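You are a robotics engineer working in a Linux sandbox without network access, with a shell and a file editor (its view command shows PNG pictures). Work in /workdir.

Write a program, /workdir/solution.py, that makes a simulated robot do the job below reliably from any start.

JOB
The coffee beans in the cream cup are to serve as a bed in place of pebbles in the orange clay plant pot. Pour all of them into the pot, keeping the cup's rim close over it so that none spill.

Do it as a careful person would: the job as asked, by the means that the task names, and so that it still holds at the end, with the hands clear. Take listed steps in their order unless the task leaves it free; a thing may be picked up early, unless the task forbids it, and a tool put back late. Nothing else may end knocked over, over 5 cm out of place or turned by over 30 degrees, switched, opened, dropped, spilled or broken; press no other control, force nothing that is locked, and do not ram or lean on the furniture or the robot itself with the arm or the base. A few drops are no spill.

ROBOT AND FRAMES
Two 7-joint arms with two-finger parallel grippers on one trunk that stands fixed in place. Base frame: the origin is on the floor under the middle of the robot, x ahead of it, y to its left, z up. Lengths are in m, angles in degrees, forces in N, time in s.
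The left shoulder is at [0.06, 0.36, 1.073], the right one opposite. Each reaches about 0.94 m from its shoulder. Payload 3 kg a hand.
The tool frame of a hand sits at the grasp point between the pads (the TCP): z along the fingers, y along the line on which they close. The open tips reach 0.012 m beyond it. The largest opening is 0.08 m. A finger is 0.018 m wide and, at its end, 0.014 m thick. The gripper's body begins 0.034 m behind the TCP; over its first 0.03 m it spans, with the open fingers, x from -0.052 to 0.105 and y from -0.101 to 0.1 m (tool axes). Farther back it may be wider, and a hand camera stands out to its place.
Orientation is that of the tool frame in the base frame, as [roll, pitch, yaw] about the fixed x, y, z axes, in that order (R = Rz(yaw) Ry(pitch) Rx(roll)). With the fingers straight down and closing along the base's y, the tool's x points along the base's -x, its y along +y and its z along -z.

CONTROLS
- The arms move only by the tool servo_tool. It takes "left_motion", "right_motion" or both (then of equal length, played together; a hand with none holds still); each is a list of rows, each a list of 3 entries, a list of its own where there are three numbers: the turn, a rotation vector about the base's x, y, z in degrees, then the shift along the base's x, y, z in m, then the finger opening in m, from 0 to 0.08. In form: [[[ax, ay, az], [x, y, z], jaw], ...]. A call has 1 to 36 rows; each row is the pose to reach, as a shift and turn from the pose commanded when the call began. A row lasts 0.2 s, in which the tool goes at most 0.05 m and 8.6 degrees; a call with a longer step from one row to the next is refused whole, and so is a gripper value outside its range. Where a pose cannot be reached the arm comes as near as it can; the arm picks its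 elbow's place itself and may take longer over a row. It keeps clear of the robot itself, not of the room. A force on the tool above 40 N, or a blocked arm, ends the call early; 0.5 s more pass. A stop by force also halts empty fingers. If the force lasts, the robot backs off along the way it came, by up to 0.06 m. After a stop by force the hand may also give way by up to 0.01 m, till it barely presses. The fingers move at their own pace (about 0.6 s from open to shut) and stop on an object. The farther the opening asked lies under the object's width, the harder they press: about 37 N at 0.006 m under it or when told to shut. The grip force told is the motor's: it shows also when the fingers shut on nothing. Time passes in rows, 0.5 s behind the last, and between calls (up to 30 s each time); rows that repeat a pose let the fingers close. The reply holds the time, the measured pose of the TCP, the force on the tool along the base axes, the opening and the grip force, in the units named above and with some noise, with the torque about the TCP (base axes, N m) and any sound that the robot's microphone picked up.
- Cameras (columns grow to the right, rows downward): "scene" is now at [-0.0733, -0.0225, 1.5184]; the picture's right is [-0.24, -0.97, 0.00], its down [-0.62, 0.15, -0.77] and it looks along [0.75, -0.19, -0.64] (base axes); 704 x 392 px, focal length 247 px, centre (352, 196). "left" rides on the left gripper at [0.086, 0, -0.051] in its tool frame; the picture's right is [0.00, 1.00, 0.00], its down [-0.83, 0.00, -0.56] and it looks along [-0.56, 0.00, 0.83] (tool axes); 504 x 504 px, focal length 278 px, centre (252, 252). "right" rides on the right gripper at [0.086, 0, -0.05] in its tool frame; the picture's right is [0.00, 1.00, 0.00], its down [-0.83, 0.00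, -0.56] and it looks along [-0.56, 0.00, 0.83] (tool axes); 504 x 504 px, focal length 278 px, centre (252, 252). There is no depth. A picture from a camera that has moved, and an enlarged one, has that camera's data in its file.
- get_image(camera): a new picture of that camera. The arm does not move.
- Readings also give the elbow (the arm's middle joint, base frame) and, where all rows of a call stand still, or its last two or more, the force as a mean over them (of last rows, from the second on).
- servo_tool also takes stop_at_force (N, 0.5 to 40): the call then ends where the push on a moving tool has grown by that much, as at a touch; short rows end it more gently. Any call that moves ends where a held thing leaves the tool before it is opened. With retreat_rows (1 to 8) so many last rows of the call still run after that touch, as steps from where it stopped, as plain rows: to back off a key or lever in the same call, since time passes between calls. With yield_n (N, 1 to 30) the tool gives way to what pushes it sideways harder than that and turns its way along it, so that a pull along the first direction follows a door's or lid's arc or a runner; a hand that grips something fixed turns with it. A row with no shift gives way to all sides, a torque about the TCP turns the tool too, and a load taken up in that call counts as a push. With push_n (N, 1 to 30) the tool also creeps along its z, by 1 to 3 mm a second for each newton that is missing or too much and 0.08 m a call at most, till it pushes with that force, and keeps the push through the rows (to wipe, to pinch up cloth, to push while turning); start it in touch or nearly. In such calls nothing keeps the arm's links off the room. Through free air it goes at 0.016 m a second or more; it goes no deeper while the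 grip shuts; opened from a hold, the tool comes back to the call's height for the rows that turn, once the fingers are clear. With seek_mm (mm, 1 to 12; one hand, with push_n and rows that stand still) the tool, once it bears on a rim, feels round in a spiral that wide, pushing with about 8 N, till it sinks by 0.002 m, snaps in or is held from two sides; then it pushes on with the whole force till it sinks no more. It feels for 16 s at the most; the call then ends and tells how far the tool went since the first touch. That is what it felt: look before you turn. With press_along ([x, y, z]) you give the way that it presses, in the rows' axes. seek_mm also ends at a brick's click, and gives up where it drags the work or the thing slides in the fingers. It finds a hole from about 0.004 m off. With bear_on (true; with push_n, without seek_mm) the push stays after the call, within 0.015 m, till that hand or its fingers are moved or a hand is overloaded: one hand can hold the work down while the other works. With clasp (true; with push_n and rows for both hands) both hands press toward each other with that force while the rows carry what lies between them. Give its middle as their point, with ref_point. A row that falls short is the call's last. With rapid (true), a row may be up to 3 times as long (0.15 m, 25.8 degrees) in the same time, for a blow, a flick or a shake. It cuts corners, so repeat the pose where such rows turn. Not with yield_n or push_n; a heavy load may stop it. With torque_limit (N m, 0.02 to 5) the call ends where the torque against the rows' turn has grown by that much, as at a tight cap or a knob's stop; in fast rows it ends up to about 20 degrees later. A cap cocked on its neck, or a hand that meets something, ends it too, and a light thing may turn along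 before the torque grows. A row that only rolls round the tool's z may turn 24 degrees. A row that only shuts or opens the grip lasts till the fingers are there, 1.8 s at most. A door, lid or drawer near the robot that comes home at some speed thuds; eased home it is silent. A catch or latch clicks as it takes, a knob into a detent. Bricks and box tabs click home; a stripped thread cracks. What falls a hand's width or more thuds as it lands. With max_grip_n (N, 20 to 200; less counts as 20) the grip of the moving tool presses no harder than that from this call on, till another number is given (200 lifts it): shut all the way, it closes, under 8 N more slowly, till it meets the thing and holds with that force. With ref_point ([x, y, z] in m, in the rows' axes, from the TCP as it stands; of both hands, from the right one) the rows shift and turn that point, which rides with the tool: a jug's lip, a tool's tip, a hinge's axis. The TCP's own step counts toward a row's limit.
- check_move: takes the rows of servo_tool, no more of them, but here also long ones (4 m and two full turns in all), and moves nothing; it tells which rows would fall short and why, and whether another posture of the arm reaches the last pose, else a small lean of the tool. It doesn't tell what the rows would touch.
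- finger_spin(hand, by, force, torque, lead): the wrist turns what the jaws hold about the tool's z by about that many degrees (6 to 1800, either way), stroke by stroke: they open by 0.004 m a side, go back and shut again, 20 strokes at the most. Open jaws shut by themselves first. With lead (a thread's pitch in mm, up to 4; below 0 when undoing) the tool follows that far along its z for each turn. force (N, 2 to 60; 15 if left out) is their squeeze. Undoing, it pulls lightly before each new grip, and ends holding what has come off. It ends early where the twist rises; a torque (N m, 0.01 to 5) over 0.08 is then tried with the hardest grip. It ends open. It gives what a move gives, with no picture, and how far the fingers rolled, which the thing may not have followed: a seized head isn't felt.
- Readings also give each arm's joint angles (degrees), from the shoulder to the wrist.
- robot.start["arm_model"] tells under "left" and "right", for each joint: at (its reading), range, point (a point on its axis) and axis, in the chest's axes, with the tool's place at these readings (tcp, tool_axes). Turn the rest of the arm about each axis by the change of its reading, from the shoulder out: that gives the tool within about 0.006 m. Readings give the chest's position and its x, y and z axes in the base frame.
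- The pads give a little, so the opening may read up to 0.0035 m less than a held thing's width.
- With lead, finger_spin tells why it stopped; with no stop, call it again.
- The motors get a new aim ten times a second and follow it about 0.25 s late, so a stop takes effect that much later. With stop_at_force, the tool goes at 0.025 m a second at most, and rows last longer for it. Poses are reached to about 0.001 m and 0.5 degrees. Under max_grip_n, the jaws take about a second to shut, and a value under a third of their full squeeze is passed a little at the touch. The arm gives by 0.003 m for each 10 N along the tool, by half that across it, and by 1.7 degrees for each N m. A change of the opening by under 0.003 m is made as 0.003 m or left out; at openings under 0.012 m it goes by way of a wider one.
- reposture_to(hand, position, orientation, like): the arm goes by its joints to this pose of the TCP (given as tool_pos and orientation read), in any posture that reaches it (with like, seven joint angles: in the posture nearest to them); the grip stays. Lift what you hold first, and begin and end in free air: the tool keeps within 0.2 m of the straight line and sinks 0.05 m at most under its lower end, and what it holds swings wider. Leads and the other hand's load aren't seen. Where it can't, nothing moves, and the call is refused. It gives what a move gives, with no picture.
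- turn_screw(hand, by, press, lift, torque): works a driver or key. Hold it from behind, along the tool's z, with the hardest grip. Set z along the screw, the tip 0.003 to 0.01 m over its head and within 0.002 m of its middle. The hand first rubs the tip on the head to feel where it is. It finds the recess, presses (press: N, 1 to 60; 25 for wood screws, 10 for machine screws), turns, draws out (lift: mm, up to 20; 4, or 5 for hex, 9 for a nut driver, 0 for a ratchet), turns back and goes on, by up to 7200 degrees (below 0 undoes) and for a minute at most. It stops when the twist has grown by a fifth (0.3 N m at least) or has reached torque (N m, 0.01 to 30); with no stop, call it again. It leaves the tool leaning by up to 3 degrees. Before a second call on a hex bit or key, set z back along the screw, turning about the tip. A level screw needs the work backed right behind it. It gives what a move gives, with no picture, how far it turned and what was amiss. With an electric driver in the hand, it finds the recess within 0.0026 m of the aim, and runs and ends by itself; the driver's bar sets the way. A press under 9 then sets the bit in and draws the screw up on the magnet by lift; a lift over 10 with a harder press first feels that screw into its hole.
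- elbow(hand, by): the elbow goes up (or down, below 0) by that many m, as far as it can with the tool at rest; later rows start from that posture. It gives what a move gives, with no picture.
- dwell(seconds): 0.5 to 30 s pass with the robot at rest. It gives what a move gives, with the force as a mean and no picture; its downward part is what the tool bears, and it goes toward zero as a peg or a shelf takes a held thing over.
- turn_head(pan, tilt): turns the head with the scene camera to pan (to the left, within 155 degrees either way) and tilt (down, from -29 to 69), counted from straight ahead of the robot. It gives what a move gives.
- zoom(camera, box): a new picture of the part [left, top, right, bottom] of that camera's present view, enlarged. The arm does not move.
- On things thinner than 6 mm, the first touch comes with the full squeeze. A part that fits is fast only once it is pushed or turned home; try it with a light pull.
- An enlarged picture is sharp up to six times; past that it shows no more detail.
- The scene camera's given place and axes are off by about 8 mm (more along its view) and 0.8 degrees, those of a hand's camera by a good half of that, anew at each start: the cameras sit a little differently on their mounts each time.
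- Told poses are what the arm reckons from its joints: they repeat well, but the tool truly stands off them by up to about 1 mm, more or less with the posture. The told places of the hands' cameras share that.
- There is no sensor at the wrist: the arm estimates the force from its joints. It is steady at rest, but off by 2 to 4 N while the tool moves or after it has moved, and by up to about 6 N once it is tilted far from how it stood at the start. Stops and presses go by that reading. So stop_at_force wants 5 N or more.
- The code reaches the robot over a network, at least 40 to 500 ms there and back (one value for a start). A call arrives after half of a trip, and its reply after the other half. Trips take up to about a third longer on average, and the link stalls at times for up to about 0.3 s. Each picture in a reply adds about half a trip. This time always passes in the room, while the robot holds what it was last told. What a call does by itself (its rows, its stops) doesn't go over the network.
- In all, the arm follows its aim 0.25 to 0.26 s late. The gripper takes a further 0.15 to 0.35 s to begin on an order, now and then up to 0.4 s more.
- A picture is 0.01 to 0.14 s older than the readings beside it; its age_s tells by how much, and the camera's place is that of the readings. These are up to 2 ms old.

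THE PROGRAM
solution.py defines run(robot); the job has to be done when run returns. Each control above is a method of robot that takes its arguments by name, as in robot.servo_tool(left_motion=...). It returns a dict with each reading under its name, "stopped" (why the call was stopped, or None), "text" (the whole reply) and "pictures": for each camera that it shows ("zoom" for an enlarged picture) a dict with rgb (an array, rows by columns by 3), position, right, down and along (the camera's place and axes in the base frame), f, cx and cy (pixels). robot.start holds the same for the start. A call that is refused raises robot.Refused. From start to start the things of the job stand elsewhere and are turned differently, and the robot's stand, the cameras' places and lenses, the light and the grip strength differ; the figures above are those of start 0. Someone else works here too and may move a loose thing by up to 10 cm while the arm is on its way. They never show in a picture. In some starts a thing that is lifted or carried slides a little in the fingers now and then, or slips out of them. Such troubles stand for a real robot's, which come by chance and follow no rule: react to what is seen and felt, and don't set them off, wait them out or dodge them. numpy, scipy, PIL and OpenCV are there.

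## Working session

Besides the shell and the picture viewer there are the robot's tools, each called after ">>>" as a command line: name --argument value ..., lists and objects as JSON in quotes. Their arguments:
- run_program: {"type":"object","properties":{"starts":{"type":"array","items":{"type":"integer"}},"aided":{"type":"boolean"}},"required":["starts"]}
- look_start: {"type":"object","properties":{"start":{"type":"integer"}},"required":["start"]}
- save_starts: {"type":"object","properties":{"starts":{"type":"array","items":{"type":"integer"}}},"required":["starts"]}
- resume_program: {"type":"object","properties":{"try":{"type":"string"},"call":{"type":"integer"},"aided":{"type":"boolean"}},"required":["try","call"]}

Start 0 reads:
time_s: 0.0
left_tool_pos: [0.4509, 0.1795, 1.3929]
left_orientation: [-179.9, 0.1, 180.0]
left_contact_force: [0.0, 0.0, 0.0]
left_torque: [0.0, 0.0, 0.0]
left_opening: 0.0799
left_gripper_force: 0.1
left_joint angles: [14.9, -14.0, 7.7, 85.4, 2.0, 108.4, 23.0]
left_elbow: [0.06, 0.349, 1.399]
right_tool_pos: [0.4436, -0.1959, 1.3836]
right_orientation: [180.0, 0.0, -179.8]
right_contact_force: [0.0, 0.0, 0.0]
right_torque: [0.0, 0.0, 0.0]
right_opening: 0.0799
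right_gripper_force: 0.2
right_joint angles: [11.4, -17.3, 8.8, 90.0, 2.7, 107.1, 20.4]
right_elbow: [0.0421, -0.351, 1.3992]
chest position: [0.0002, 0.0002, 1.0729]
chest axes: [[1.0, 0.0, 0.0], [0.0, 1.0, 0.0], [0.0, 0.0, 1.0]]
head pan, tilt: [-13.9, 39.5]
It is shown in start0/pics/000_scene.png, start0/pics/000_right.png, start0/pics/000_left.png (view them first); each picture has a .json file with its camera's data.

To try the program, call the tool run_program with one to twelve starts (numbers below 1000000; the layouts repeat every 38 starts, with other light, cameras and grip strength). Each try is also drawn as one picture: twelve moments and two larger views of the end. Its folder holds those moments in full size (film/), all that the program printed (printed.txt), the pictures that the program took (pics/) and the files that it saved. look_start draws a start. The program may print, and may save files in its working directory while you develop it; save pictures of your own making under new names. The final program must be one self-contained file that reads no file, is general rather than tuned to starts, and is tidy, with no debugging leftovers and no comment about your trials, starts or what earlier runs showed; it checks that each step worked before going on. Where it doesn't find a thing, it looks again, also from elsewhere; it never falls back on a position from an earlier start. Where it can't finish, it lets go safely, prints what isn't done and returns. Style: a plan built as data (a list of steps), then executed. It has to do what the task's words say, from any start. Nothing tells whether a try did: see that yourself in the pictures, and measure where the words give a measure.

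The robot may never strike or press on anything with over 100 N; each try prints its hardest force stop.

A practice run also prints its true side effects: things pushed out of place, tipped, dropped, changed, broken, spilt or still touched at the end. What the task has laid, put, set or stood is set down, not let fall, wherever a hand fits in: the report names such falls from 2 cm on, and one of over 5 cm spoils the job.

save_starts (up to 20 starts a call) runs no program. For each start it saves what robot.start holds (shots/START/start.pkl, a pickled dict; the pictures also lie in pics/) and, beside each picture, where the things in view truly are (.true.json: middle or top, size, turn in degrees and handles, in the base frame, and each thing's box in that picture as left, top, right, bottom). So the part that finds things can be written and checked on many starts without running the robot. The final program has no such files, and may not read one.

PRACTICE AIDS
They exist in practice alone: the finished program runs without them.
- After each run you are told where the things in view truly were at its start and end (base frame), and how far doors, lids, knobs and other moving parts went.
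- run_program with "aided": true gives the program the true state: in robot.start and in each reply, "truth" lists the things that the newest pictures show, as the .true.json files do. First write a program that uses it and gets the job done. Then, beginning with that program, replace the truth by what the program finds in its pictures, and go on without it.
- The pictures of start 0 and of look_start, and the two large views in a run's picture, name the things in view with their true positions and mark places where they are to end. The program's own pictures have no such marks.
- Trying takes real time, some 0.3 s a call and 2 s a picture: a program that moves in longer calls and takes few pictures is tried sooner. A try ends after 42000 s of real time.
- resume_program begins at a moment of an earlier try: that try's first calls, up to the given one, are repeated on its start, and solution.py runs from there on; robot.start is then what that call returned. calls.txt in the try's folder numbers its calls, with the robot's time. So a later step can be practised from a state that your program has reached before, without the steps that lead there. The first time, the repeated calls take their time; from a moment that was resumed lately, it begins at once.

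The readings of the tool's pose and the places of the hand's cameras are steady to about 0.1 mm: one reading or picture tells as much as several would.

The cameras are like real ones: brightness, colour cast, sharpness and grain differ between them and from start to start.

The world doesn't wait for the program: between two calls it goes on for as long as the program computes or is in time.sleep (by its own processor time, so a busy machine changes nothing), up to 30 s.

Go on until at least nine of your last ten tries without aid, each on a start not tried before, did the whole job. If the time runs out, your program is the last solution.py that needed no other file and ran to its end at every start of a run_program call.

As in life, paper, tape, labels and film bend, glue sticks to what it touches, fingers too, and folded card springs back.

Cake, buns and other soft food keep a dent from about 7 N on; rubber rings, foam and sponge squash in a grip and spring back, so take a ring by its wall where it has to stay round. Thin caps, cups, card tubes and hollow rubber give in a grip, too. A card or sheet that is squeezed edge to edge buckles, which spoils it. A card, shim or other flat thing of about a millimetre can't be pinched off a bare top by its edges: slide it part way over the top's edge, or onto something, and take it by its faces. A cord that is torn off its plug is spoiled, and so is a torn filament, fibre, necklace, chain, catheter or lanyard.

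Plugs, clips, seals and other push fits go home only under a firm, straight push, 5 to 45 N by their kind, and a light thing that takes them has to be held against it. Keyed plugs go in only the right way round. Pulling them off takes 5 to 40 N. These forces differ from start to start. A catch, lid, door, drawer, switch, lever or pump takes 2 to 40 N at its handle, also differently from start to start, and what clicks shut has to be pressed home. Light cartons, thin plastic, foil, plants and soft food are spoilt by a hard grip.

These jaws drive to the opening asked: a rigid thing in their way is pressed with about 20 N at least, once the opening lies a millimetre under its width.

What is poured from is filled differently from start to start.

```bash
cd /workdir; ls -laR . | head -50; cat start0/pics/*.json; nproc; python -V
```

```text
.:
total 16
drwxr-xr-x  4 agent agent 4096 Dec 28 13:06 .
drwxr-xr-x 22 root  root  4096 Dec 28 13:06 ..
drwxr-xr-x  2 agent agent 4096 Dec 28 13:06 pics
drwxr-xr-x  3 agent agent 4096 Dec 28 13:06 start0

./pics:
total 8
drwxr-xr-x 2 agent agent 4096 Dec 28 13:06 .
drwxr-xr-x 4 agent agent 4096 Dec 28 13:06 ..

./start0:
total 12
drwxr-xr-x 3 agent agent 4096 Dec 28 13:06 .
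drwxr-xr-x 4 agent agent 4096 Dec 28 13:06 ..
drwxr-xr-x 2 agent agent 4096 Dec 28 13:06 pics

./start0/pics:
total 1356
drwxr-xr-x 2 agent agent   4096 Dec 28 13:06 .
drwxr-xr-x 3 agent agent   4096 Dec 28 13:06 ..
-rw-r--r-- 1 agent agent    195 Jan  1  1970 000_left.json
-rw-r--r-- 1 agent agent 424432 Jan  1  1970 000_left.png
-rw-r--r-- 1 agent agent    196 Jan  1  1970 000_right.json
-rw-r--r-- 1 agent agent 431315 Jan  1  1970 000_right.png
-rw-r--r-- 1 agent agent    199 Jan  1  1970 000_scene.json
-rw-r--r-- 1 agent agent 505306 Jan  1  1970 000_scene.png
{"position": [0.3642, 0.1787, 1.4435], "right": [-0.0006, 1.0, -0.0011], "down": [0.827, 0.0012, 0.5622], "along": [0.5622, -0.0006, -0.827], "f": 277.5, "cx": 252.0, "cy": 252.0, "age_s": 0.019}{"position": [0.3579, -0.1961, 1.4335], "right": [-0.0035, 1.0, 0.0003], "down": [0.8275, 0.0028, 0.5614], "along": [0.5614, 0.0023, -0.8275], "f": 277.5, "cx": 252.0, "cy": 252.0, "age_s": 0.025}{"position": [-0.0733, -0.0225, 1.5184], "right": [-0.2411, -0.9705, 0.0], "down": [-0.6173, 0.1533, -0.7716], "along": [0.7489, -0.186, -0.6361], "f": 246.8, "cx": 352.0, "cy": 196.0, "age_s": 0.02}2
Python 3.13.15
```

View /workdir/start0/pics/000_scene.png

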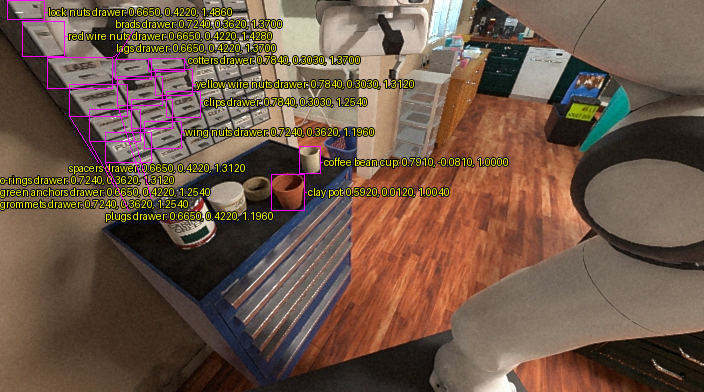

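View /workdir/start0/pics/000_right.png

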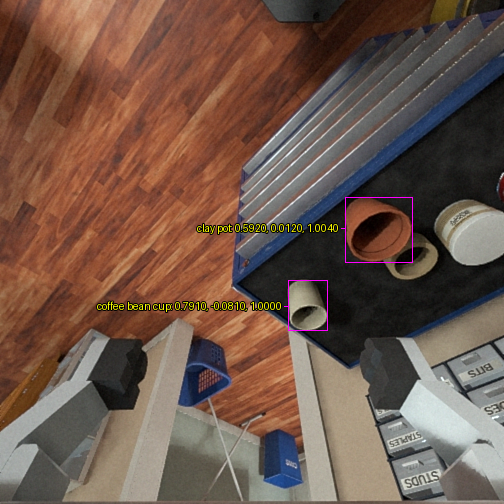

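View /workdir/start0/pics/000_left.png

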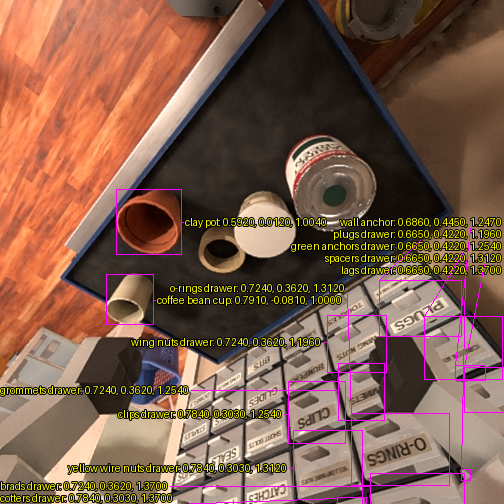

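>>> save_starts --starts '[0,1,2,3,4,5,6,7,8,9,10,11,12,13,14,15,16,17,18,19]'

```text
shots/0: start.pkl, pics/000_scene.true.json, pics/000_right.true.json, pics/000_left.true.json
shots/1: start.pkl, pics/000_scene.true.json, pics/000_right.true.json, pics/000_left.true.json
shots/2: start.pkl, pics/000_scene.true.json, pics/000_right.true.json, pics/000_left.true.json
shots/3: start.pkl, pics/000_scene.true.json, pics/000_right.true.json, pics/000_left.true.json
shots/4: start.pkl, pics/000_scene.true.json, pics/000_right.true.json, pics/000_left.true.json
shots/5: start.pkl, pics/000_scene.true.json, pics/000_right.true.json, pics/000_left.true.json
shots/6: start.pkl, pics/000_scene.true.json, pics/000_right.true.json, pics/000_left.true.json
shots/7: start.pkl, pics/000_scene.true.json, pics/000_right.true.json, pics/000_left.true.json
shots/8: start.pkl, pics/000_scene.true.json, pics/000_right.true.json, pics/000_left.true.json
shots/9: start.pkl, pics/000_scene.true.json, pics/000_right.true.json, pics/000_left.true.json
shots/10: start.pkl, pics/000_scene.true.json, pics/000_right.true.json, pics/000_left.true.json
shots/11: start.pkl, pics/000_scene.true.json, pics/000_right.true.json, pics/000_left.true.json
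shots/12: start.pkl, pics/000_scene.true.json, pics/000_right.true.json, pics/000_left.true.json
shots/13: start.pkl, pics/000_scene.true.json, pics/000_right.true.json, pics/000_left.true.json
shots/14: start.pkl, pics/000_scene.true.json, pics/000_right.true.json, pics/000_left.true.json
shots/15: start.pkl, pics/000_scene.true.json, pics/000_right.true.json, pics/000_left.true.json
shots/16: start.pkl, pics/000_scene.true.json, pics/000_right.true.json, pics/000_left.true.json
shots/17: start.pkl, pics/000_scene.true.json, pics/000_right.true.json, pics/000_left.true.json
shots/18: start.pkl, pics/000_scene.true.json, pics/000_right.true.json, pics/000_left.true.json
shots/19: start.pkl, pics/000_scene.true.json, pics/000_right.true.json, pics/000_left.true.json
```

```bash
cd /workdir; python -c "
import pickle,json
s=pickle.load(open('shots/0/start.pkl','rb'))
for k,v in s.items():
    if k!='pictures': print(k,':',v)
print({k:{a:(b if a!='rgb' else b.shape) for a,b in v.items()} for k,v in s['pictures'].items()})
for t in json.load(open('shots/0/pics/000_right.true.json')): print(t)
"; cat shots/0/pics/000_right.true.json | head -60; pip list 2>/dev/null
```

```text
stopped : None
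text : time_s: 0.0
left_tool_pos: [0.4509, 0.1795, 1.3929]
left_orientation: [-179.9, 0.1, 180.0]
left_contact_force: [0.0, 0.0, 0.0]
left_torque: [0.0, 0.0, 0.0]
left_opening: 0.0799
left_gripper_force: 0.1
left_joint angles: [14.9, -14.0, 7.7, 85.4, 2.0, 108.4, 23.0]
left_elbow: [0.06, 0.349, 1.399]
right_tool_pos: [0.4436, -0.1959, 1.3836]
right_orientation: [180.0, 0.0, -179.8]
right_contact_force: [0.0, 0.0, 0.0]
right_torque: [0.0, 0.0, 0.0]
right_opening: 0.0799
right_gripper_force: 0.2
right_joint angles: [11.4, -17.3, 8.8, 90.0, 2.7, 107.1, 20.4]
right_elbow: [0.0421, -0.351, 1.3992]
chest position: [0.0002, 0.0002, 1.0729]
chest axes: [[1.0, 0.0, 0.0], [0.0, 1.0, 0.0], [0.0, 0.0, 1.0]]
head pan, tilt: [-13.9, 39.5]
time_s : 0.0
left_tool_pos : [0.4509, 0.1795, 1.3929]
left_orientation : [-179.9, 0.1, 180.0]
left_contact_force : [0.0, 0.0, 0.0]
left_torque : [0.0, 0.0, 0.0]
left_opening : 0.0799
left_gripper_force : 0.1
left_joint angles : [14.9, -14.0, 7.7, 85.4, 2.0, 108.4, 23.0]
left_elbow : [0.06, 0.349, 1.399]
right_tool_pos : [0.4436, -0.1959, 1.3836]
right_orientation : [180.0, 0.0, -179.8]
right_contact_force : [0.0, 0.0, 0.0]
right_torque : [0.0, 0.0, 0.0]
right_opening : 0.0799
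right_gripper_force : 0.2
right_joint angles : [11.4, -17.3, 8.8, 90.0, 2.7, 107.1, 20.4]
right_elbow : [0.0421, -0.351, 1.3992]
chest position : [0.0002, 0.0002, 1.0729]
chest axes : [[1.0, 0.0, 0.0], [0.0, 1.0, 0.0], [0.0, 0.0, 1.0]]
head pan, tilt : [-13.9, 39.5]
arm_model : {'left': {'at': [14.92, -14.01, 7.66, 85.35, 2.03, 108.44, 23.02], 'range': [[-164.0, 164.0], [-99.0, 99.0], [-164.0, 164.0], [6.0, 174.0], [-164.0, 164.0], [-33.0, 179.0], [-209.0, 119.0]], 'point': [[0.06, 0.36, 0.0], [0.06, 0.36, 0.0], [-0.0139, 0.3797, 0.3066], [0.0599, 0.3486, 0.3264], [0.3699, 0.2141, 0.5266], [0.3699, 0.2141, 0.5266], [0.451, 0.1795, 0.4197]], 'axis': [[0.0, 0.0, -1.0], [0.2575, 0.9663, 0.0], [0.234, -0.0624, -0.9702], [0.3803, 0.9243, 0.0323], [-0.8729, 0.3702, -0.3178], [0.3909, 0.9205, -0.0013], [-0.001, 0.0018, 1.0]], 'slides': [False, False, False, False, False, False, False], 'tcp': [0.4511, 0.1794, 0.3197], 'tool_axes': [[-1.0, -0.0003, -0.001], [-0.0003, 1.0, -0.0018], [0.001, -0.0018, -1.0]]}, 'right': {'at': [11.35, -17.3, 8.8, 89.98, 2.69, 107.11, 20.39], 'range': [[-164.0, 164.0], [-99.0, 99.0], [-164.0, 164.0], [6.0, 174.0], [-164.0, 164.0], [-33.0, 179.0], [-209.0, 119.0]], 'point': [[0.06, -0.36, 0.0], [0.06, -0.36, 0.0], [-0.0321, -0.3785, 0.3017], [0.0417, -0.3508, 0.3259], [0.3612, -0.2267, 0.5177], [0.3612, -0.2267, 0.5177], [0.4436, -0.1959, 0.4107]], 'axis': [[0.0, 0.0, 1.0], [-0.1969, 0.9804, 0.0], [-0.2916, -0.0586, 0.9547], [-0.3378, 0.9401, -0.0455], [0.8948, 0.3358, 0.2942], [-0.3511, 0.9363, -0.0006], [0.0003, -0.0005, -1.0]], 'slides': [False, False, False, False, False, False, False], 'tcp': [0.4437, -0.1959, 0.3107], 'tool_axes': [[-1.0, -0.0029, -0.0002], [-0.0029, 1.0, -0.0005], [0.0003, -0.0005, -1.0]]}}
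{'scene': {'position': array([-0.0733, -0.0225,  1.5184]), 'right': array([-0.2411, -0.9705,  0.    ]), 'down': array([-0.6173,  0.1533, -0.7716]), 'along': array([ 0.7489, -0.186 , -0.6361]), 'f': 246.8, 'cx': 352.0, 'cy': 196.0, 'age_s': 0.02, 'rgb': (392, 704, 3)}, 'right': {'position': array([ 0.3579, -0.1961,  1.4335]), 'right': array([-3.5e-03,  1.0e+00,  3.0e-04]), 'down': array([0.8275, 0.0028, 0.5614]), 'along': array([ 0.5614,  0.0023, -0.8275]), 'f': 277.5, 'cx': 252.0, 'cy': 252.0, 'age_s': 0.025, 'rgb': (504, 504, 3)}, 'left': {'position': array([0.3642, 0.1787, 1.4435]), 'right': array([-6.0e-04,  1.0e+00, -1.1e-03]), 'down': array([0.827 , 0.0012, 0.5622]), 'along': array([ 5.622e-01, -6.000e-04, -8.270e-01]), 'f': 277.5, 'cx': 252.0, 'cy': 252.0, 'age_s': 0.019, 'rgb': (504, 504, 3)}}
time_s
things
{"time_s": 0.0, "things": [{"name": "coffee bean cup", "centre": [0.791, -0.081, 1.0], "size": [0.076, 0.074, 0.08], "yaw": 97.0, "tilt": 0, "foot_top_z": [0.96, 1.04], "box": [288, 280, 327, 330]}, {"name": "clay pot", "centre": [0.592, 0.012, 1.004], "size": [0.1, 0.098, 0.088], "yaw": -135.0, "tilt": 0, "foot_top_z": [0.96, 1.048], "box": [345, 197, 412, 262]}, {"name": "lags drawer", "centre": [0.665, 0.422, 1.37], "handles": [[0.607, 0.364, 1.372]], "moves": "slides", "axis": [-0.71, -0.71, 0.0], "now": 0.0, "shut_open": [0.0, 0.11]}, {"name": "red wire nuts drawer", "centre": [0.665, 0.422, 1.428], "handles": [[0.607, 0.364, 1.43]], "moves": "slides", "axis": [-0.71, -0.71, 0.0], "now": 0.0, "shut_open": [0.0, 0.11]}, {"name": "brads drawer", "centre": [0.724, 0.362, 1.37], "handles": [[0.667, 0.305, 1.372]], "moves": "slides", "axis": [-0.71, -0.71, 0.0], "now": 0.0, "shut_open": [0.0, 0.11]}, {"name": "spacers drawer", "centre": [0.665, 0.422, 1.312], "handles":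 [[0.607, 0.364, 1.314]], "moves": "slides", "axis": [-0.71, -0.71, 0.0], "now": 0.0, "shut_open": [0.0, 0.11]}, {"name": "lock nuts drawer", "centre": [0.665, 0.422, 1.486], "handles": [[0.607, 0.364, 1.488]], "moves": "slides", "axis": [-0.71, -0.71, 0.0], "now": 0.0, "shut_open": [0.0, 0.11]}, {"name": "o-rings drawer", "centre": [0.724, 0.362, 1.312], "handles": [[0.667, 0.305, 1.314]], "moves": "slides", "axis": [-0.71, -0.71, 0.0], "now": 0.0, "shut_open": [0.0, 0.11]}, {"name": "green anchors drawer", "centre": [0.665, 0.422, 1.254], "handles": [[0.607, 0.364, 1.256]], "moves": "slides", "axis": [-0.71, -0.71, 0.0], "now": 0.0, "shut_open": [0.0, 0.11]}, {"name": "cotters drawer", "centre": [0.784, 0.303, 1.37], "handles": [[0.726, 0.245, 1.372]], "moves": "slides", "axis": [-0.71, -0.71, 0.0], "now": 0.0, "shut_open": [0.0, 0.11]}, {"name": "grommets drawer", "centre": [0.724, 0.362, 1.254], "handles": [[0.667, 0.305, 1.256]], "moves": "slides", "axis": [-0.71, -0.71, 0.0], "now": -0.0, "shut_open": [0.0, 0.11]}, {"name": "yellow wire nuts drawer", "centre": [0.784, 0.303, 1.312], "handles": [[0.726, 0.245, 1.314]], "moves": "slides", "axis": [-0.71, -0.71, 0.0], "now": 0.0, "shut_open": [0.0, 0.11]}, {"name": "plugs drawer", "centre": [0.665, 0.422, 1.196], "handles": [[0.607, 0.364, 1.198]], "moves": "slides", "axis": [-0.71, -0.71, 0.0], "now": 0.0, "shut_open": [0.0, 0.11]}, {"name": "clips drawer", "centre": [0.784, 0.303, 1.254], "handles": [[0.726, 0.245, 1.256]], "moves": "slides", "axis": [-0.71, -0.71, 0.0], "now": 0.0, "shut_open": [0.0, 0.11]}, {"name": "wing nuts drawer", "centre": [0.724, 0.362, 1.196], "handles": [[0.667, 0.305, 1.198]], "moves": "slides", "axis": [-0.71, -0.71, 0.0], "now": 0.0, "shut_open": [0.0, 0.11]}, {"name": "wall anchor", "centre":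 [0.686, 0.445, 1.247], "size": [0.036, 0.01, 0.009], "yaw": -42.0, "tilt": 2, "foot_top_z": [1.242, 1.252]}]}
```

>>> save_starts --starts '[20,21,22,23,24,25,26,27,28,29,30,31,32,33,34,35,36,37]'

```text
shots/20: start.pkl, pics/000_scene.true.json, pics/000_right.true.json, pics/000_left.true.json
shots/21: start.pkl, pics/000_scene.true.json, pics/000_right.true.json, pics/000_left.true.json
shots/22: start.pkl, pics/000_scene.true.json, pics/000_right.true.json, pics/000_left.true.json
shots/23: start.pkl, pics/000_scene.true.json, pics/000_right.true.json, pics/000_left.true.json
shots/24: start.pkl, pics/000_scene.true.json, pics/000_right.true.json, pics/000_left.true.json
shots/25: start.pkl, pics/000_scene.true.json, pics/000_right.true.json, pics/000_left.true.json
shots/26: start.pkl, pics/000_scene.true.json, pics/000_right.true.json, pics/000_left.true.json
shots/27: start.pkl, pics/000_scene.true.json, pics/000_right.true.json, pics/000_left.true.json
shots/28: start.pkl, pics/000_scene.true.json, pics/000_right.true.json, pics/000_left.true.json
shots/29: start.pkl, pics/000_scene.true.json, pics/000_right.true.json, pics/000_left.true.json
shots/30: start.pkl, pics/000_scene.true.json, pics/000_right.true.json, pics/000_left.true.json
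shots/31: start.pkl, pics/000_scene.true.json, pics/000_right.true.json, pics/000_left.true.json
shots/32: start.pkl, pics/000_scene.true.json, pics/000_right.true.json, pics/000_left.true.json
shots/33: start.pkl, pics/000_scene.true.json, pics/000_right.true.json, pics/000_left.true.json
shots/34: start.pkl, pics/000_scene.true.json, pics/000_right.true.json, pics/000_left.true.json
shots/35: start.pkl, pics/000_scene.true.json, pics/000_right.true.json, pics/000_left.true.json
shots/36: start.pkl, pics/000_scene.true.json, pics/000_right.true.json, pics/000_left.true.json
shots/37: start.pkl, pics/000_scene.true.json, pics/000_right.true.json, pics/000_left.true.json
```

```bash
cd /workdir; cat > summ.py <<'E'
import pickle,json,glob,sys
import numpy as np
for i in range(38):
    s=pickle.load(open(f'shots/{i}/start.pkl','rb'))
    T={}; seen={}
    for c in ['scene','left','right']:
        for t in json.load(open(f'shots/{i}/pics/000_{c}.true.json'))['things']:
            if 'drawer' in t['name'] or 'anchor' in t['name']: continue
            T[t['name']]=t
            if 'box' in t: seen.setdefault(t['name'],[]).append(c[0])
    print(i,s['head pan, tilt'],s['chest position'],s['left_tool_pos'],s['right_tool_pos'])
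    for n,t in T.items(): print('    ',n,t['centre'],t.get('size'),t.get('yaw'),t.get('foot_top_z'),seen.get(n))
E
python summ.py
```

```text
0 [-13.9, 39.5] [0.0002, 0.0002, 1.0729] [0.4509, 0.1795, 1.3929] [0.4436, -0.1959, 1.3836]
     coffee bean cup [0.791, -0.081, 1.0] [0.076, 0.074, 0.08] 97.0 [0.96, 1.04] ['s', 'l', 'r']
     clay pot [0.592, 0.012, 1.004] [0.1, 0.098, 0.088] -135.0 [0.96, 1.048] ['s', 'l', 'r']
1 [17.8, 36.6] [0.0001, -0.0001, 1.073] [0.4503, 0.1794, 1.3803] [0.496, -0.3315, 1.361]
     coffee bean cup [0.757, -0.112, 1.0] [0.076, 0.074, 0.08] -47.0 [0.96, 1.04] ['s', 'l', 'r']
     clay pot [0.645, -0.02, 1.004] [0.1, 0.098, 0.088] 105.0 [0.96, 1.048] ['s', 'l', 'r']
     cabinet green can [0.543, 0.314, 1.022] [0.108, 0.108, 0.125] -64.0 [0.96, 1.085] ['s', 'l']
2 [0.6, 29.9] [0.0, -0.0001, 1.073] [0.4537, 0.172, 1.3788] [0.395, -0.112, 1.4216]
     coffee bean cup [0.811, -0.104, 1.0] [0.076, 0.074, 0.08] 174.0 [0.96, 1.04] ['s', 'l', 'r']
     clay pot [0.66, 0.15, 1.004] [0.1, 0.098, 0.088] 153.0 [0.96, 1.048] ['s', 'l', 'r']
     door bumper [0.782, 0.297, 1.189] [0.02, 0.02, 0.009] -47.0 [1.185, 1.194] ['l']
3 [-8.5, 35.8] [-0.0001, 0.0003, 1.0731] [0.4393, 0.2945, 1.3313] [0.4043, -0.0718, 1.3816]
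     coffee bean cup [0.81, -0.001, 1.0] [0.076, 0.074, 0.08] -55.0 [0.96, 1.04] ['s', 'l', 'r']
     clay pot [0.6, 0.2, 1.004] [0.1, 0.098, 0.088] -93.0 [0.96, 1.048] ['s', 'l', 'r']
     cabinet green can [0.63, 0.401, 1.022] [0.108, 0.108, 0.125] -64.0 [0.96, 1.085] ['s', 'l', 'r']
4 [22.4, 41.9] [-0.0, 0.0, 1.073] [0.4212, 0.2409, 1.3662] [0.4711, -0.1161, 1.3403]
     coffee bean cup [0.722, -0.062, 1.0] [0.076, 0.074, 0.08] -18.0 [0.96, 1.04] ['s', 'l', 'r']
     clay pot [0.492, 0.243, 1.004] [0.1, 0.098, 0.088] 32.0 [0.96, 1.048] ['s', 'l', 'r']
     wood plug [0.577, 0.413, 1.189] [0.014, 0.014, 0.008] -43.0 [1.185, 1.193] ['l']
     grommet [0.662, 0.368, 1.245] [0.018, 0.018, 0.005] -49.0 [1.243, 1.248] ['l']
5 [-17.7, 41.6] [0.0001, 0.0, 1.0729] [0.3353, -0.0229, 1.4202] [0.2743, -0.4006, 1.422]
     coffee bean cup [0.657, -0.648, 1.0] [0.076, 0.074, 0.08] 54.0 [0.96, 1.04] ['s', 'r']
     clay pot [0.531, -0.38, 1.004] [0.1, 0.098, 0.088] -177.0 [0.96, 1.048] ['s', 'l', 'r']
6 [-5.7, 33.8] [-0.0001, 0.0, 1.073] [0.392, 0.1212, 1.4038] [0.4734, -0.2283, 1.3377]
     coffee bean cup [0.909, -0.006, 1.0] [0.076, 0.074, 0.08] -149.0 [0.96, 1.04] ['s', 'l', 'r']
     clay pot [0.689, -0.08, 1.004] [0.1, 0.098, 0.088] 5.0 [0.96, 1.048] ['s', 'l', 'r']
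7 [17.4, 42.6] [-0.0001, 0.0002, 1.0731] [0.5055, 0.207, 1.3553] [0.4351, -0.2144, 1.4026]
     coffee bean cup [0.733, -0.08, 1.0] [0.076, 0.074, 0.08] -88.0 [0.96, 1.04] ['s', 'l', 'r']
     clay pot [0.574, 0.095, 1.004] [0.1, 0.098, 0.088] 31.0 [0.96, 1.048] ['s', 'l', 'r']
     cabinet green can [0.573, 0.344, 1.022] [0.108, 0.108, 0.125] -64.0 [0.96, 1.085] ['s', 'l']
     wire nut [0.695, 0.455, 1.139] [0.015, 0.015, 0.024] -49.0 [1.127, 1.151] ['l']
8 [-15.7, 41.8] [0.0, -0.0001, 1.0731] [0.495, 0.162, 1.3552] [0.4686, -0.2576, 1.3752]
     coffee bean cup [0.773, -0.03, 1.0] [0.076, 0.074, 0.08] 46.0 [0.96, 1.04] ['s', 'l', 'r']
     clay pot [0.504, 0.015, 1.004] [0.1, 0.098, 0.088] -46.0 [0.96, 1.048] ['s', 'l', 'r']
     wood plug [0.613, 0.377, 1.189] [0.014, 0.014, 0.008] -43.0 [1.185, 1.193] ['l']
     wire nut [0.598, 0.358, 1.139] [0.015, 0.015, 0.024] -53.0 [1.127, 1.151] ['l']
9 [-23.2, 22.7] [-0.0001, -0.0, 1.073] [0.4456, 0.1909, 1.396] [0.4101, -0.2599, 1.4184]
     coffee bean cup [0.763, -0.111, 1.0] [0.076, 0.074, 0.08] -118.0 [0.96, 1.04] ['s', 'l', 'r']
     clay pot [0.844, -0.01, 1.004] [0.1, 0.098, 0.088] 78.0 [0.96, 1.048] ['s', 'l', 'r']
     cabinet green can [0.565, 0.336, 1.022] [0.108, 0.108, 0.125] -64.0 [0.96, 1.085] ['s', 'l']
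     door bumper [0.818, 0.332, 1.189] [0.02, 0.02, 0.009] -47.0 [1.185, 1.194] ['l']
10 [-4.0, 43.0] [-0.0001, 0.0, 1.073] [0.4239, 0.2363, 1.387] [0.4614, -0.152, 1.3988]
     coffee bean cup [0.798, -0.02, 1.0] [0.076, 0.074, 0.08] 72.0 [0.96, 1.04] ['s', 'l', 'r']
     clay pot [0.528, 0.168, 1.004] [0.1, 0.098, 0.088] -25.0 [0.96, 1.048] ['s', 'l', 'r']
     grommet [0.733, 0.368, 1.245] [0.018, 0.018, 0.005] -49.0 [1.243, 1.248] ['l']
     cabinet green can [0.536, 0.368, 1.022] [0.108, 0.108, 0.125] -64.0 [0.96, 1.085] ['s', 'l']
11 [-7.2, 33.4] [-0.0, -0.0, 1.0729] [0.427, 0.2305, 1.4226] [0.465, -0.1396, 1.3664]
     coffee bean cup [0.827, 0.098, 1.0] [0.076, 0.074, 0.08] 144.0 [0.96, 1.04] ['s', 'l', 'r']
     clay pot [0.648, 0.051, 1.004] [0.1, 0.098, 0.088] 124.0 [0.96, 1.048] ['s', 'l', 'r']
     wood plug [0.648, 0.413, 1.189] [0.014, 0.014, 0.008] -43.0 [1.185, 1.193] ['l']
     grommet [0.733, 0.368, 1.245] [0.018, 0.018, 0.005] -49.0 [1.243, 1.248] ['l']
12 [1.0, 28.4] [0.0, -0.0001, 1.0729] [0.4325, 0.2198, 1.4202] [0.4474, -0.1875, 1.3509]
     coffee bean cup [0.772, 0.027, 1.0] [0.076, 0.074, 0.08] -180.0 [0.96, 1.04] ['s', 'l', 'r']
     clay pot [0.612, 0.04, 1.004] [0.1, 0.098, 0.088] -138.0 [0.96, 1.048] ['s', 'l', 'r']
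     wire nut [0.742, 0.337, 1.313] [0.015, 0.015, 0.024] -33.0 [1.301, 1.325] ['l']
     wood plug [0.613, 0.448, 1.189] [0.014, 0.014, 0.008] -43.0 [1.185, 1.193] ['l']
13 [4.0, 23.3] [-0.0, 0.0001, 1.073] [0.4548, 0.1673, 1.4007] [0.4306, -0.2236, 1.4257]
     coffee bean cup [0.611, -0.03, 1.0] [0.076, 0.074, 0.08] -155.0 [0.96, 1.04] ['s', 'l', 'r']
     clay pot [0.822, -0.018, 1.004] [0.1, 0.098, 0.088] -107.0 [0.96, 1.048] ['s', 'l', 'r']
14 [12.9, 39.8] [-0.0, 0.0, 1.0729] [0.5239, 0.3697, 1.3825] [0.4722, -0.1116, 1.3769]
     coffee bean cup [0.851, -0.015, 1.0] [0.076, 0.074, 0.08] -172.0 [0.96, 1.04] ['s', 'l', 'r']
     clay pot [0.581, 0.184, 1.004] [0.1, 0.098, 0.088] 33.0 [0.96, 1.048] ['s', 'l', 'r']
     grommet [0.715, 0.417, 1.245] [0.018, 0.018, 0.005] -42.0 [1.243, 1.248] ['l']
15 [-7.8, 38.6] [0.0002, 0.0, 1.073] [0.5356, 0.2317, 1.324] [0.4671, -0.1313, 1.3863]
     coffee bean cup [0.76, -0.084, 1.0] [0.076, 0.074, 0.08] 83.0 [0.96, 1.04] ['s', 'l', 'r']
     clay pot [0.571, 0.2, 1.004] [0.1, 0.098, 0.088] 45.0 [0.96, 1.048] ['s', 'l', 'r']
     wood plug [0.648, 0.413, 1.189] [0.014, 0.014, 0.008] -43.0 [1.185, 1.193] ['l']
     wire nut [0.633, 0.394, 1.139] [0.015, 0.015, 0.024] -53.0 [1.127, 1.151] ['l']
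16 [-9.4, 39.9] [-0.0001, -0.0001, 1.073] [0.4354, 0.2142, 1.3653] [0.4678, -0.1299, 1.3729]
     coffee bean cup [0.757, -0.052, 1.0] [0.076, 0.074, 0.08] 175.0 [0.96, 1.04] ['s', 'l', 'r']
     clay pot [0.844, 0.153, 1.004] [0.1, 0.098, 0.088] -135.0 [0.96, 1.048] ['s', 'l', 'r']
     cabinet green can [0.57, 0.404, 1.022] [0.108, 0.108, 0.125] -64.0 [0.96, 1.085] ['s', 'l']
     wire nut [0.695, 0.455, 1.139] [0.015, 0.015, 0.024] -49.0 [1.127, 1.151] ['l']
17 [0.4, 21.9] [0.0, 0.0001, 1.073] [0.4359, 0.2127, 1.4088] [0.5473, -0.2195, 1.3503]
     coffee bean cup [0.835, -0.1, 1.0] [0.076, 0.074, 0.08] -170.0 [0.96, 1.04] ['s', 'l', 'r']
     clay pot [0.902, 0.021, 1.004] [0.1, 0.098, 0.088] -52.0 [0.96, 1.048] ['s', 'l', 'r']
18 [13.9, 28.6] [-0.0001, -0.0, 1.0729] [0.4478, 0.1873, 1.3761] [0.4659, -0.1362, 1.3321]
     coffee bean cup [0.909, -0.014, 1.0] [0.076, 0.074, 0.08] 68.0 [0.96, 1.04] ['s', 'l', 'r']
     clay pot [0.723, 0.118, 1.004] [0.1, 0.098, 0.088] -144.0 [0.96, 1.048] ['s', 'l', 'r']
     wire nut [0.695, 0.455, 1.139] [0.015, 0.015, 0.024] -49.0 [1.127, 1.151] ['l']
19 [-18.2, 40.7] [0.0001, -0.0, 1.073] [0.4803, 0.1903, 1.3965] [0.4762, -0.2185, 1.3954]
     coffee bean cup [0.646, -0.057, 1.0] [0.076, 0.074, 0.08] 68.0 [0.96, 1.04] ['s', 'l', 'r']
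     clay pot [0.783, 0.031, 1.004] [0.1, 0.098, 0.088] 102.0 [0.96, 1.048] ['s', 'l', 'r']
     wire nut [0.77, 0.361, 1.313] [0.015, 0.015, 0.024] -56.0 [1.301, 1.325] ['l', 'l']
     grommet [0.697, 0.403, 1.245] [0.018, 0.018, 0.005] -49.0 [1.243, 1.248] ['l']
20 [7.5, 39.8] [-0.0, -0.0003, 1.0729] [0.4132, 0.2544, 1.4199] [0.4619, -0.1472, 1.383]
     coffee bean cup [0.8, 0.05, 1.0] [0.076, 0.074, 0.08] -104.0 [0.96, 1.04] ['s', 'l', 'r']
     clay pot [0.591, 0.154, 1.004] [0.1, 0.098, 0.088] 52.0 [0.96, 1.048] ['s', 'l', 'r']
     wood plug [0.648, 0.413, 1.189] [0.014, 0.014, 0.008] -43.0 [1.185, 1.193] ['l']
     grommet [0.733, 0.368, 1.245] [0.018, 0.018, 0.005] -49.0 [1.243, 1.248] ['l']
21 [-13.1, 43.5] [-0.0, -0.0001, 1.0729] [0.4896, 0.2739, 1.3781] [0.4585, -0.1581, 1.3713]
     coffee bean cup [0.877, 0.051, 1.0] [0.076, 0.074, 0.08] -130.0 [0.96, 1.04] ['s', 'l', 'r']
     clay pot [0.578, 0.008, 1.004] [0.1, 0.098, 0.088] 140.0 [0.96, 1.048] ['s', 'l', 'r']
     wood plug [0.648, 0.413, 1.189] [0.014, 0.014, 0.008] -43.0 [1.185, 1.193] ['l']
22 [17.2, 32.6] [-0.0, 0.0002, 1.073] [0.4494, 0.1823, 1.3709] [0.4529, -0.1732, 1.3706]
     coffee bean cup [0.88, -0.056, 1.0] [0.076, 0.074, 0.08] -119.0 [0.96, 1.04] ['s', 'l', 'r']
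     clay pot [0.399, 0.161, 1.004] [0.1, 0.098, 0.088] 74.0 [0.96, 1.048] ['s', 'l', 'r']
     wood plug [0.613, 0.377, 1.189] [0.014, 0.014, 0.008] -43.0 [1.185, 1.193] ['l']
23 [-21.1, 44.5] [0.0, 0.0001, 1.0728] [0.4395, 0.2057, 1.3914] [0.3853, -0.1421, 1.4164]
     coffee bean cup [0.778, -0.117, 1.0] [0.076, 0.074, 0.08] 157.0 [0.96, 1.04] ['s', 'l', 'r']
     clay pot [0.658, 0.048, 1.004] [0.1, 0.098, 0.088] 49.0 [0.96, 1.048] ['s', 'l', 'r']
24 [-0.5, 32.8] [0.0001, -0.0, 1.0731] [0.4617, 0.1491, 1.3296] [0.4462, -0.1927, 1.3978]
     coffee bean cup [0.755, -0.146, 1.0] [0.076, 0.074, 0.08] 67.0 [0.96, 1.04] ['s', 'l', 'r']
     clay pot [0.46, 0.15, 1.004] [0.1, 0.098, 0.088] -136.0 [0.96, 1.048] ['s', 'l', 'r']
     wire nut [0.624, 0.384, 1.139] [0.015, 0.015, 0.024] -49.0 [1.127, 1.151] ['l']
25 [-15.6, 32.8] [-0.0001, 0.0, 1.073] [0.4239, 0.2361, 1.3386] [0.5339, -0.1934, 1.3497]
     coffee bean cup [0.713, -0.032, 1.0] [0.076, 0.074, 0.08] -147.0 [0.96, 1.04] ['s', 'l', 'r']
     clay pot [0.49, 0.05, 1.004] [0.1, 0.098, 0.088] 155.0 [0.96, 1.048] ['s', 'l', 'r']
     wire nut [0.562, 0.394, 1.139] [0.015, 0.015, 0.024] -53.0 [1.127, 1.151] ['l']
26 [6.9, 46.8] [0.0002, -0.0001, 1.0732] [0.4271, 0.2309, 1.3811] [0.4757, -0.0946, 1.3361]
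     coffee bean cup [0.685, -0.088, 1.0] [0.076, 0.074, 0.08] 132.0 [0.96, 1.04] ['s', 'l', 'r']
     clay pot [0.409, 0.205, 1.004] [0.1, 0.098, 0.088] 48.0 [0.96, 1.048] ['s', 'l', 'r']
     grommet [0.662, 0.368, 1.245] [0.018, 0.018, 0.005] -49.0 [1.243, 1.248] ['l']
     wood plug [0.577, 0.413, 1.189] [0.014, 0.014, 0.008] -43.0 [1.185, 1.193] ['l']
27 [12.1, 25.7] [-0.0003, 0.0001, 1.0731] [0.4477, 0.1878, 1.3628] [0.4633, -0.1451, 1.3546]
     coffee bean cup [0.622, 0.05, 1.0] [0.076, 0.074, 0.08] -45.0 [0.96, 1.04] ['s', 'l', 'r']
     clay pot [0.863, 0.057, 1.004] [0.1, 0.098, 0.088] 82.0 [0.96, 1.048] ['s', 'l', 'r']
     wire nut [0.66, 0.419, 1.139] [0.015, 0.015, 0.024] -49.0 [1.127, 1.151] ['l']
     cabinet green can [0.588, 0.315, 1.022] [0.108, 0.108, 0.125] -64.0 [0.96, 1.085] ['s', 'l', 'r']
28 [6.1, 40.8] [0.0001, 0.0002, 1.0729] [0.4933, 0.184, 1.3523] [0.4336, -0.2187, 1.3425]
     coffee bean cup [0.824, -0.105, 1.0] [0.076, 0.074, 0.08] 26.0 [0.96, 1.04] ['s', 'l', 'r']
     clay pot [0.633, 0.086, 1.004] [0.1, 0.098, 0.088] -5.0 [0.96, 1.048] ['s', 'l', 'r']
     wire nut [0.695, 0.455, 1.139] [0.015, 0.015, 0.024] -49.0 [1.127, 1.151] ['l']
29 [0.5, 35.8] [0.0002, 0.0, 1.073] [0.4699, 0.1204, 1.368] [0.4281, -0.2286, 1.3825]
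     coffee bean cup [0.809, -0.086, 1.0] [0.076, 0.074, 0.08] 86.0 [0.96, 1.04] ['s', 'l', 'r']
     clay pot [0.563, -0.007, 1.004] [0.1, 0.098, 0.088] 93.0 [0.96, 1.048] ['s', 'l', 'r']
30 [-2.5, 31.0] [0.0002, 0.0001, 1.0732] [0.3975, 0.1023, 1.4069] [0.4834, -0.1903, 1.3981]
     coffee bean cup [0.783, -0.115, 1.0] [0.076, 0.074, 0.08] -91.0 [0.96, 1.04] ['s', 'l', 'r']
     clay pot [0.626, 0.047, 1.004] [0.1, 0.098, 0.088] -128.0 [0.96, 1.048] ['s', 'l', 'r']
31 [11.3, 45.8] [-0.0001, -0.0, 1.0729] [0.5451, 0.2654, 1.3319] [0.5731, -0.2361, 1.338]
     coffee bean cup [0.578, -0.152, 1.0] [0.076, 0.074, 0.08] -126.0 [0.96, 1.04] ['s', 'r']
     clay pot [0.523, 0.188, 1.004] [0.1, 0.098, 0.088] 170.0 [0.96, 1.048] ['s', 'l']
     copper pipe cap [0.75, -0.146, 1.314] [0.022, 0.022, 0.026] -89.0 [1.301, 1.327] ['r', 'r']
     threaded stud [0.728, -0.149, 1.246] [0.045, 0.008, 0.007] -90.0 [1.243, 1.25] ['r']
     wood plug [0.7, 0.283, 1.189] [0.014, 0.014, 0.008] -88.0 [1.185, 1.193] ['l']
32 [15.6, 30.6] [-0.0, 0.0, 1.073] [0.4434, 0.1996, 1.3354] [0.3862, -0.1392, 1.4195]
     coffee bean cup [0.638, -0.099, 1.0] [0.076, 0.074, 0.08] -30.0 [0.96, 1.04] ['s', 'l', 'r']
     clay pot [0.553, 0.11, 1.004] [0.1, 0.098, 0.088] -83.0 [0.96, 1.048] ['s', 'l', 'r']
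     wire nut [0.562, 0.394, 1.139] [0.015, 0.015, 0.024] -53.0 [1.127, 1.151] ['l']
     door bumper [0.711, 0.297, 1.189] [0.02, 0.02, 0.009] -47.0 [1.185, 1.194] ['l']
33 [26.2, 43.0] [-0.0001, 0.0001, 1.0731] [0.5072, 0.2945, 1.3338] [0.4027, -0.079, 1.4047]
     coffee bean cup [0.834, 0.122, 1.0] [0.076, 0.074, 0.08] -103.0 [0.96, 1.04] ['s', 'l', 'r']
     clay pot [0.541, 0.129, 1.004] [0.1, 0.098, 0.088] -133.0 [0.96, 1.048] ['s', 'l', 'r']
     wire nut [0.633, 0.464, 1.139] [0.015, 0.015, 0.024] -53.0 [1.127, 1.151] ['l']
     door bumper [0.782, 0.368, 1.189] [0.02, 0.02, 0.009] -47.0 [1.185, 1.194] ['l']
34 [10.1, 37.0] [-0.0002, 0.0001, 1.073] [0.4954, 0.2298, 1.3373] [0.3827, -0.1495, 1.4213]
     coffee bean cup [0.765, -0.047, 1.0] [0.076, 0.074, 0.08] -173.0 [0.96, 1.04] ['s', 'l', 'r']
     clay pot [0.452, 0.165, 1.004] [0.1, 0.098, 0.088] -66.0 [0.96, 1.048] ['s', 'l', 'r']
     wire nut [0.633, 0.394, 1.139] [0.015, 0.015, 0.024] -53.0 [1.127, 1.151] ['l']
35 [-5.0, 29.9] [0.0, -0.0001, 1.073] [0.4399, 0.2049, 1.3538] [0.5647, -0.2184, 1.3393]
     coffee bean cup [0.832, -0.109, 1.0] [0.076, 0.074, 0.08] 56.0 [0.96, 1.04] ['s', 'l', 'r']
     clay pot [0.657, 0.052, 1.004] [0.1, 0.098, 0.088] 45.0 [0.96, 1.048] ['s', 'l', 'r']
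     cabinet green can [0.567, 0.338, 1.022] [0.108, 0.108, 0.125] -64.0 [0.96, 1.085] ['s', 'l']
     wood putty tub [0.655, 0.248, 0.997] [0.104, 0.104, 0.075] -38.0 [0.96, 1.035] ['s', 'l']
36 [4.5, 39.2] [0.0, -0.0002, 1.0732] [0.3973, 0.1042, 1.4189] [0.5487, -0.2659, 1.3388]
     coffee bean cup [0.754, -0.144, 1.0] [0.076, 0.074, 0.08] 169.0 [0.96, 1.04] ['s', 'l', 'r']
     clay pot [0.471, 0.072, 1.004] [0.1, 0.098, 0.088] -34.0 [0.96, 1.048] ['s', 'l', 'r']
     wire nut [0.742, 0.266, 1.313] [0.015, 0.015, 0.024] -33.0 [1.301, 1.325] ['l']
37 [17.0, 42.1] [-0.0002, 0.0001, 1.073] [0.5503, 0.225, 1.3217] [0.3838, -0.146, 1.4182]
     coffee bean cup [0.766, -0.119, 1.0] [0.076, 0.074, 0.08] 65.0 [0.96, 1.04] ['s', 'l', 'r']
     clay pot [0.564, 0.132, 1.004] [0.1, 0.098, 0.088] 43.0 [0.96, 1.048] ['s', 'l', 'r']
     wire nut [0.633, 0.394, 1.139] [0.015, 0.015, 0.024] -53.0 [1.127, 1.151] ['l']
     door bumper [0.782, 0.297, 1.189] [0.02, 0.02, 0.009] -47.0 [1.185, 1.194] ['l']
```

```bash
cd /workdir; mkdir -p v; cat > mont.py <<'E'
import pickle,sys
import numpy as np, cv2
def mont(ids,name,cam,cols,scale):
    ims=[]
    for i in ids:
        s=pickle.load(open(f'shots/{i}/start.pkl','rb'))
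        im=s['pictures'][cam]['rgb'][:,:,::-1].copy()
        im=cv2.resize(im,None,fx=scale,fy=scale,interpolation=cv2.INTER_AREA)
        cv2.putText(im,str(i),(5,20),0,0.7,(0,255,255),2)
        ims.append(im)
    while len(ims)%cols: ims.append(ims[0]*0)
    cv2.imwrite(name,np.vstack([np.hstack(ims[k:k+cols]) for k in range(0,len(ims),cols)]))
mont(range(0,12),'v/l0.png','left',4,0.8)
mont(range(12,24),'v/l1.png','left',4,0.8)
mont(range(24,38),'v/l2.png','left',5,0.7)
mont([1,2,3,5,6,9,17,22,31],'v/s0.png','scene',3,0.9)
E
python mont.py
```

```text
(no output)
```

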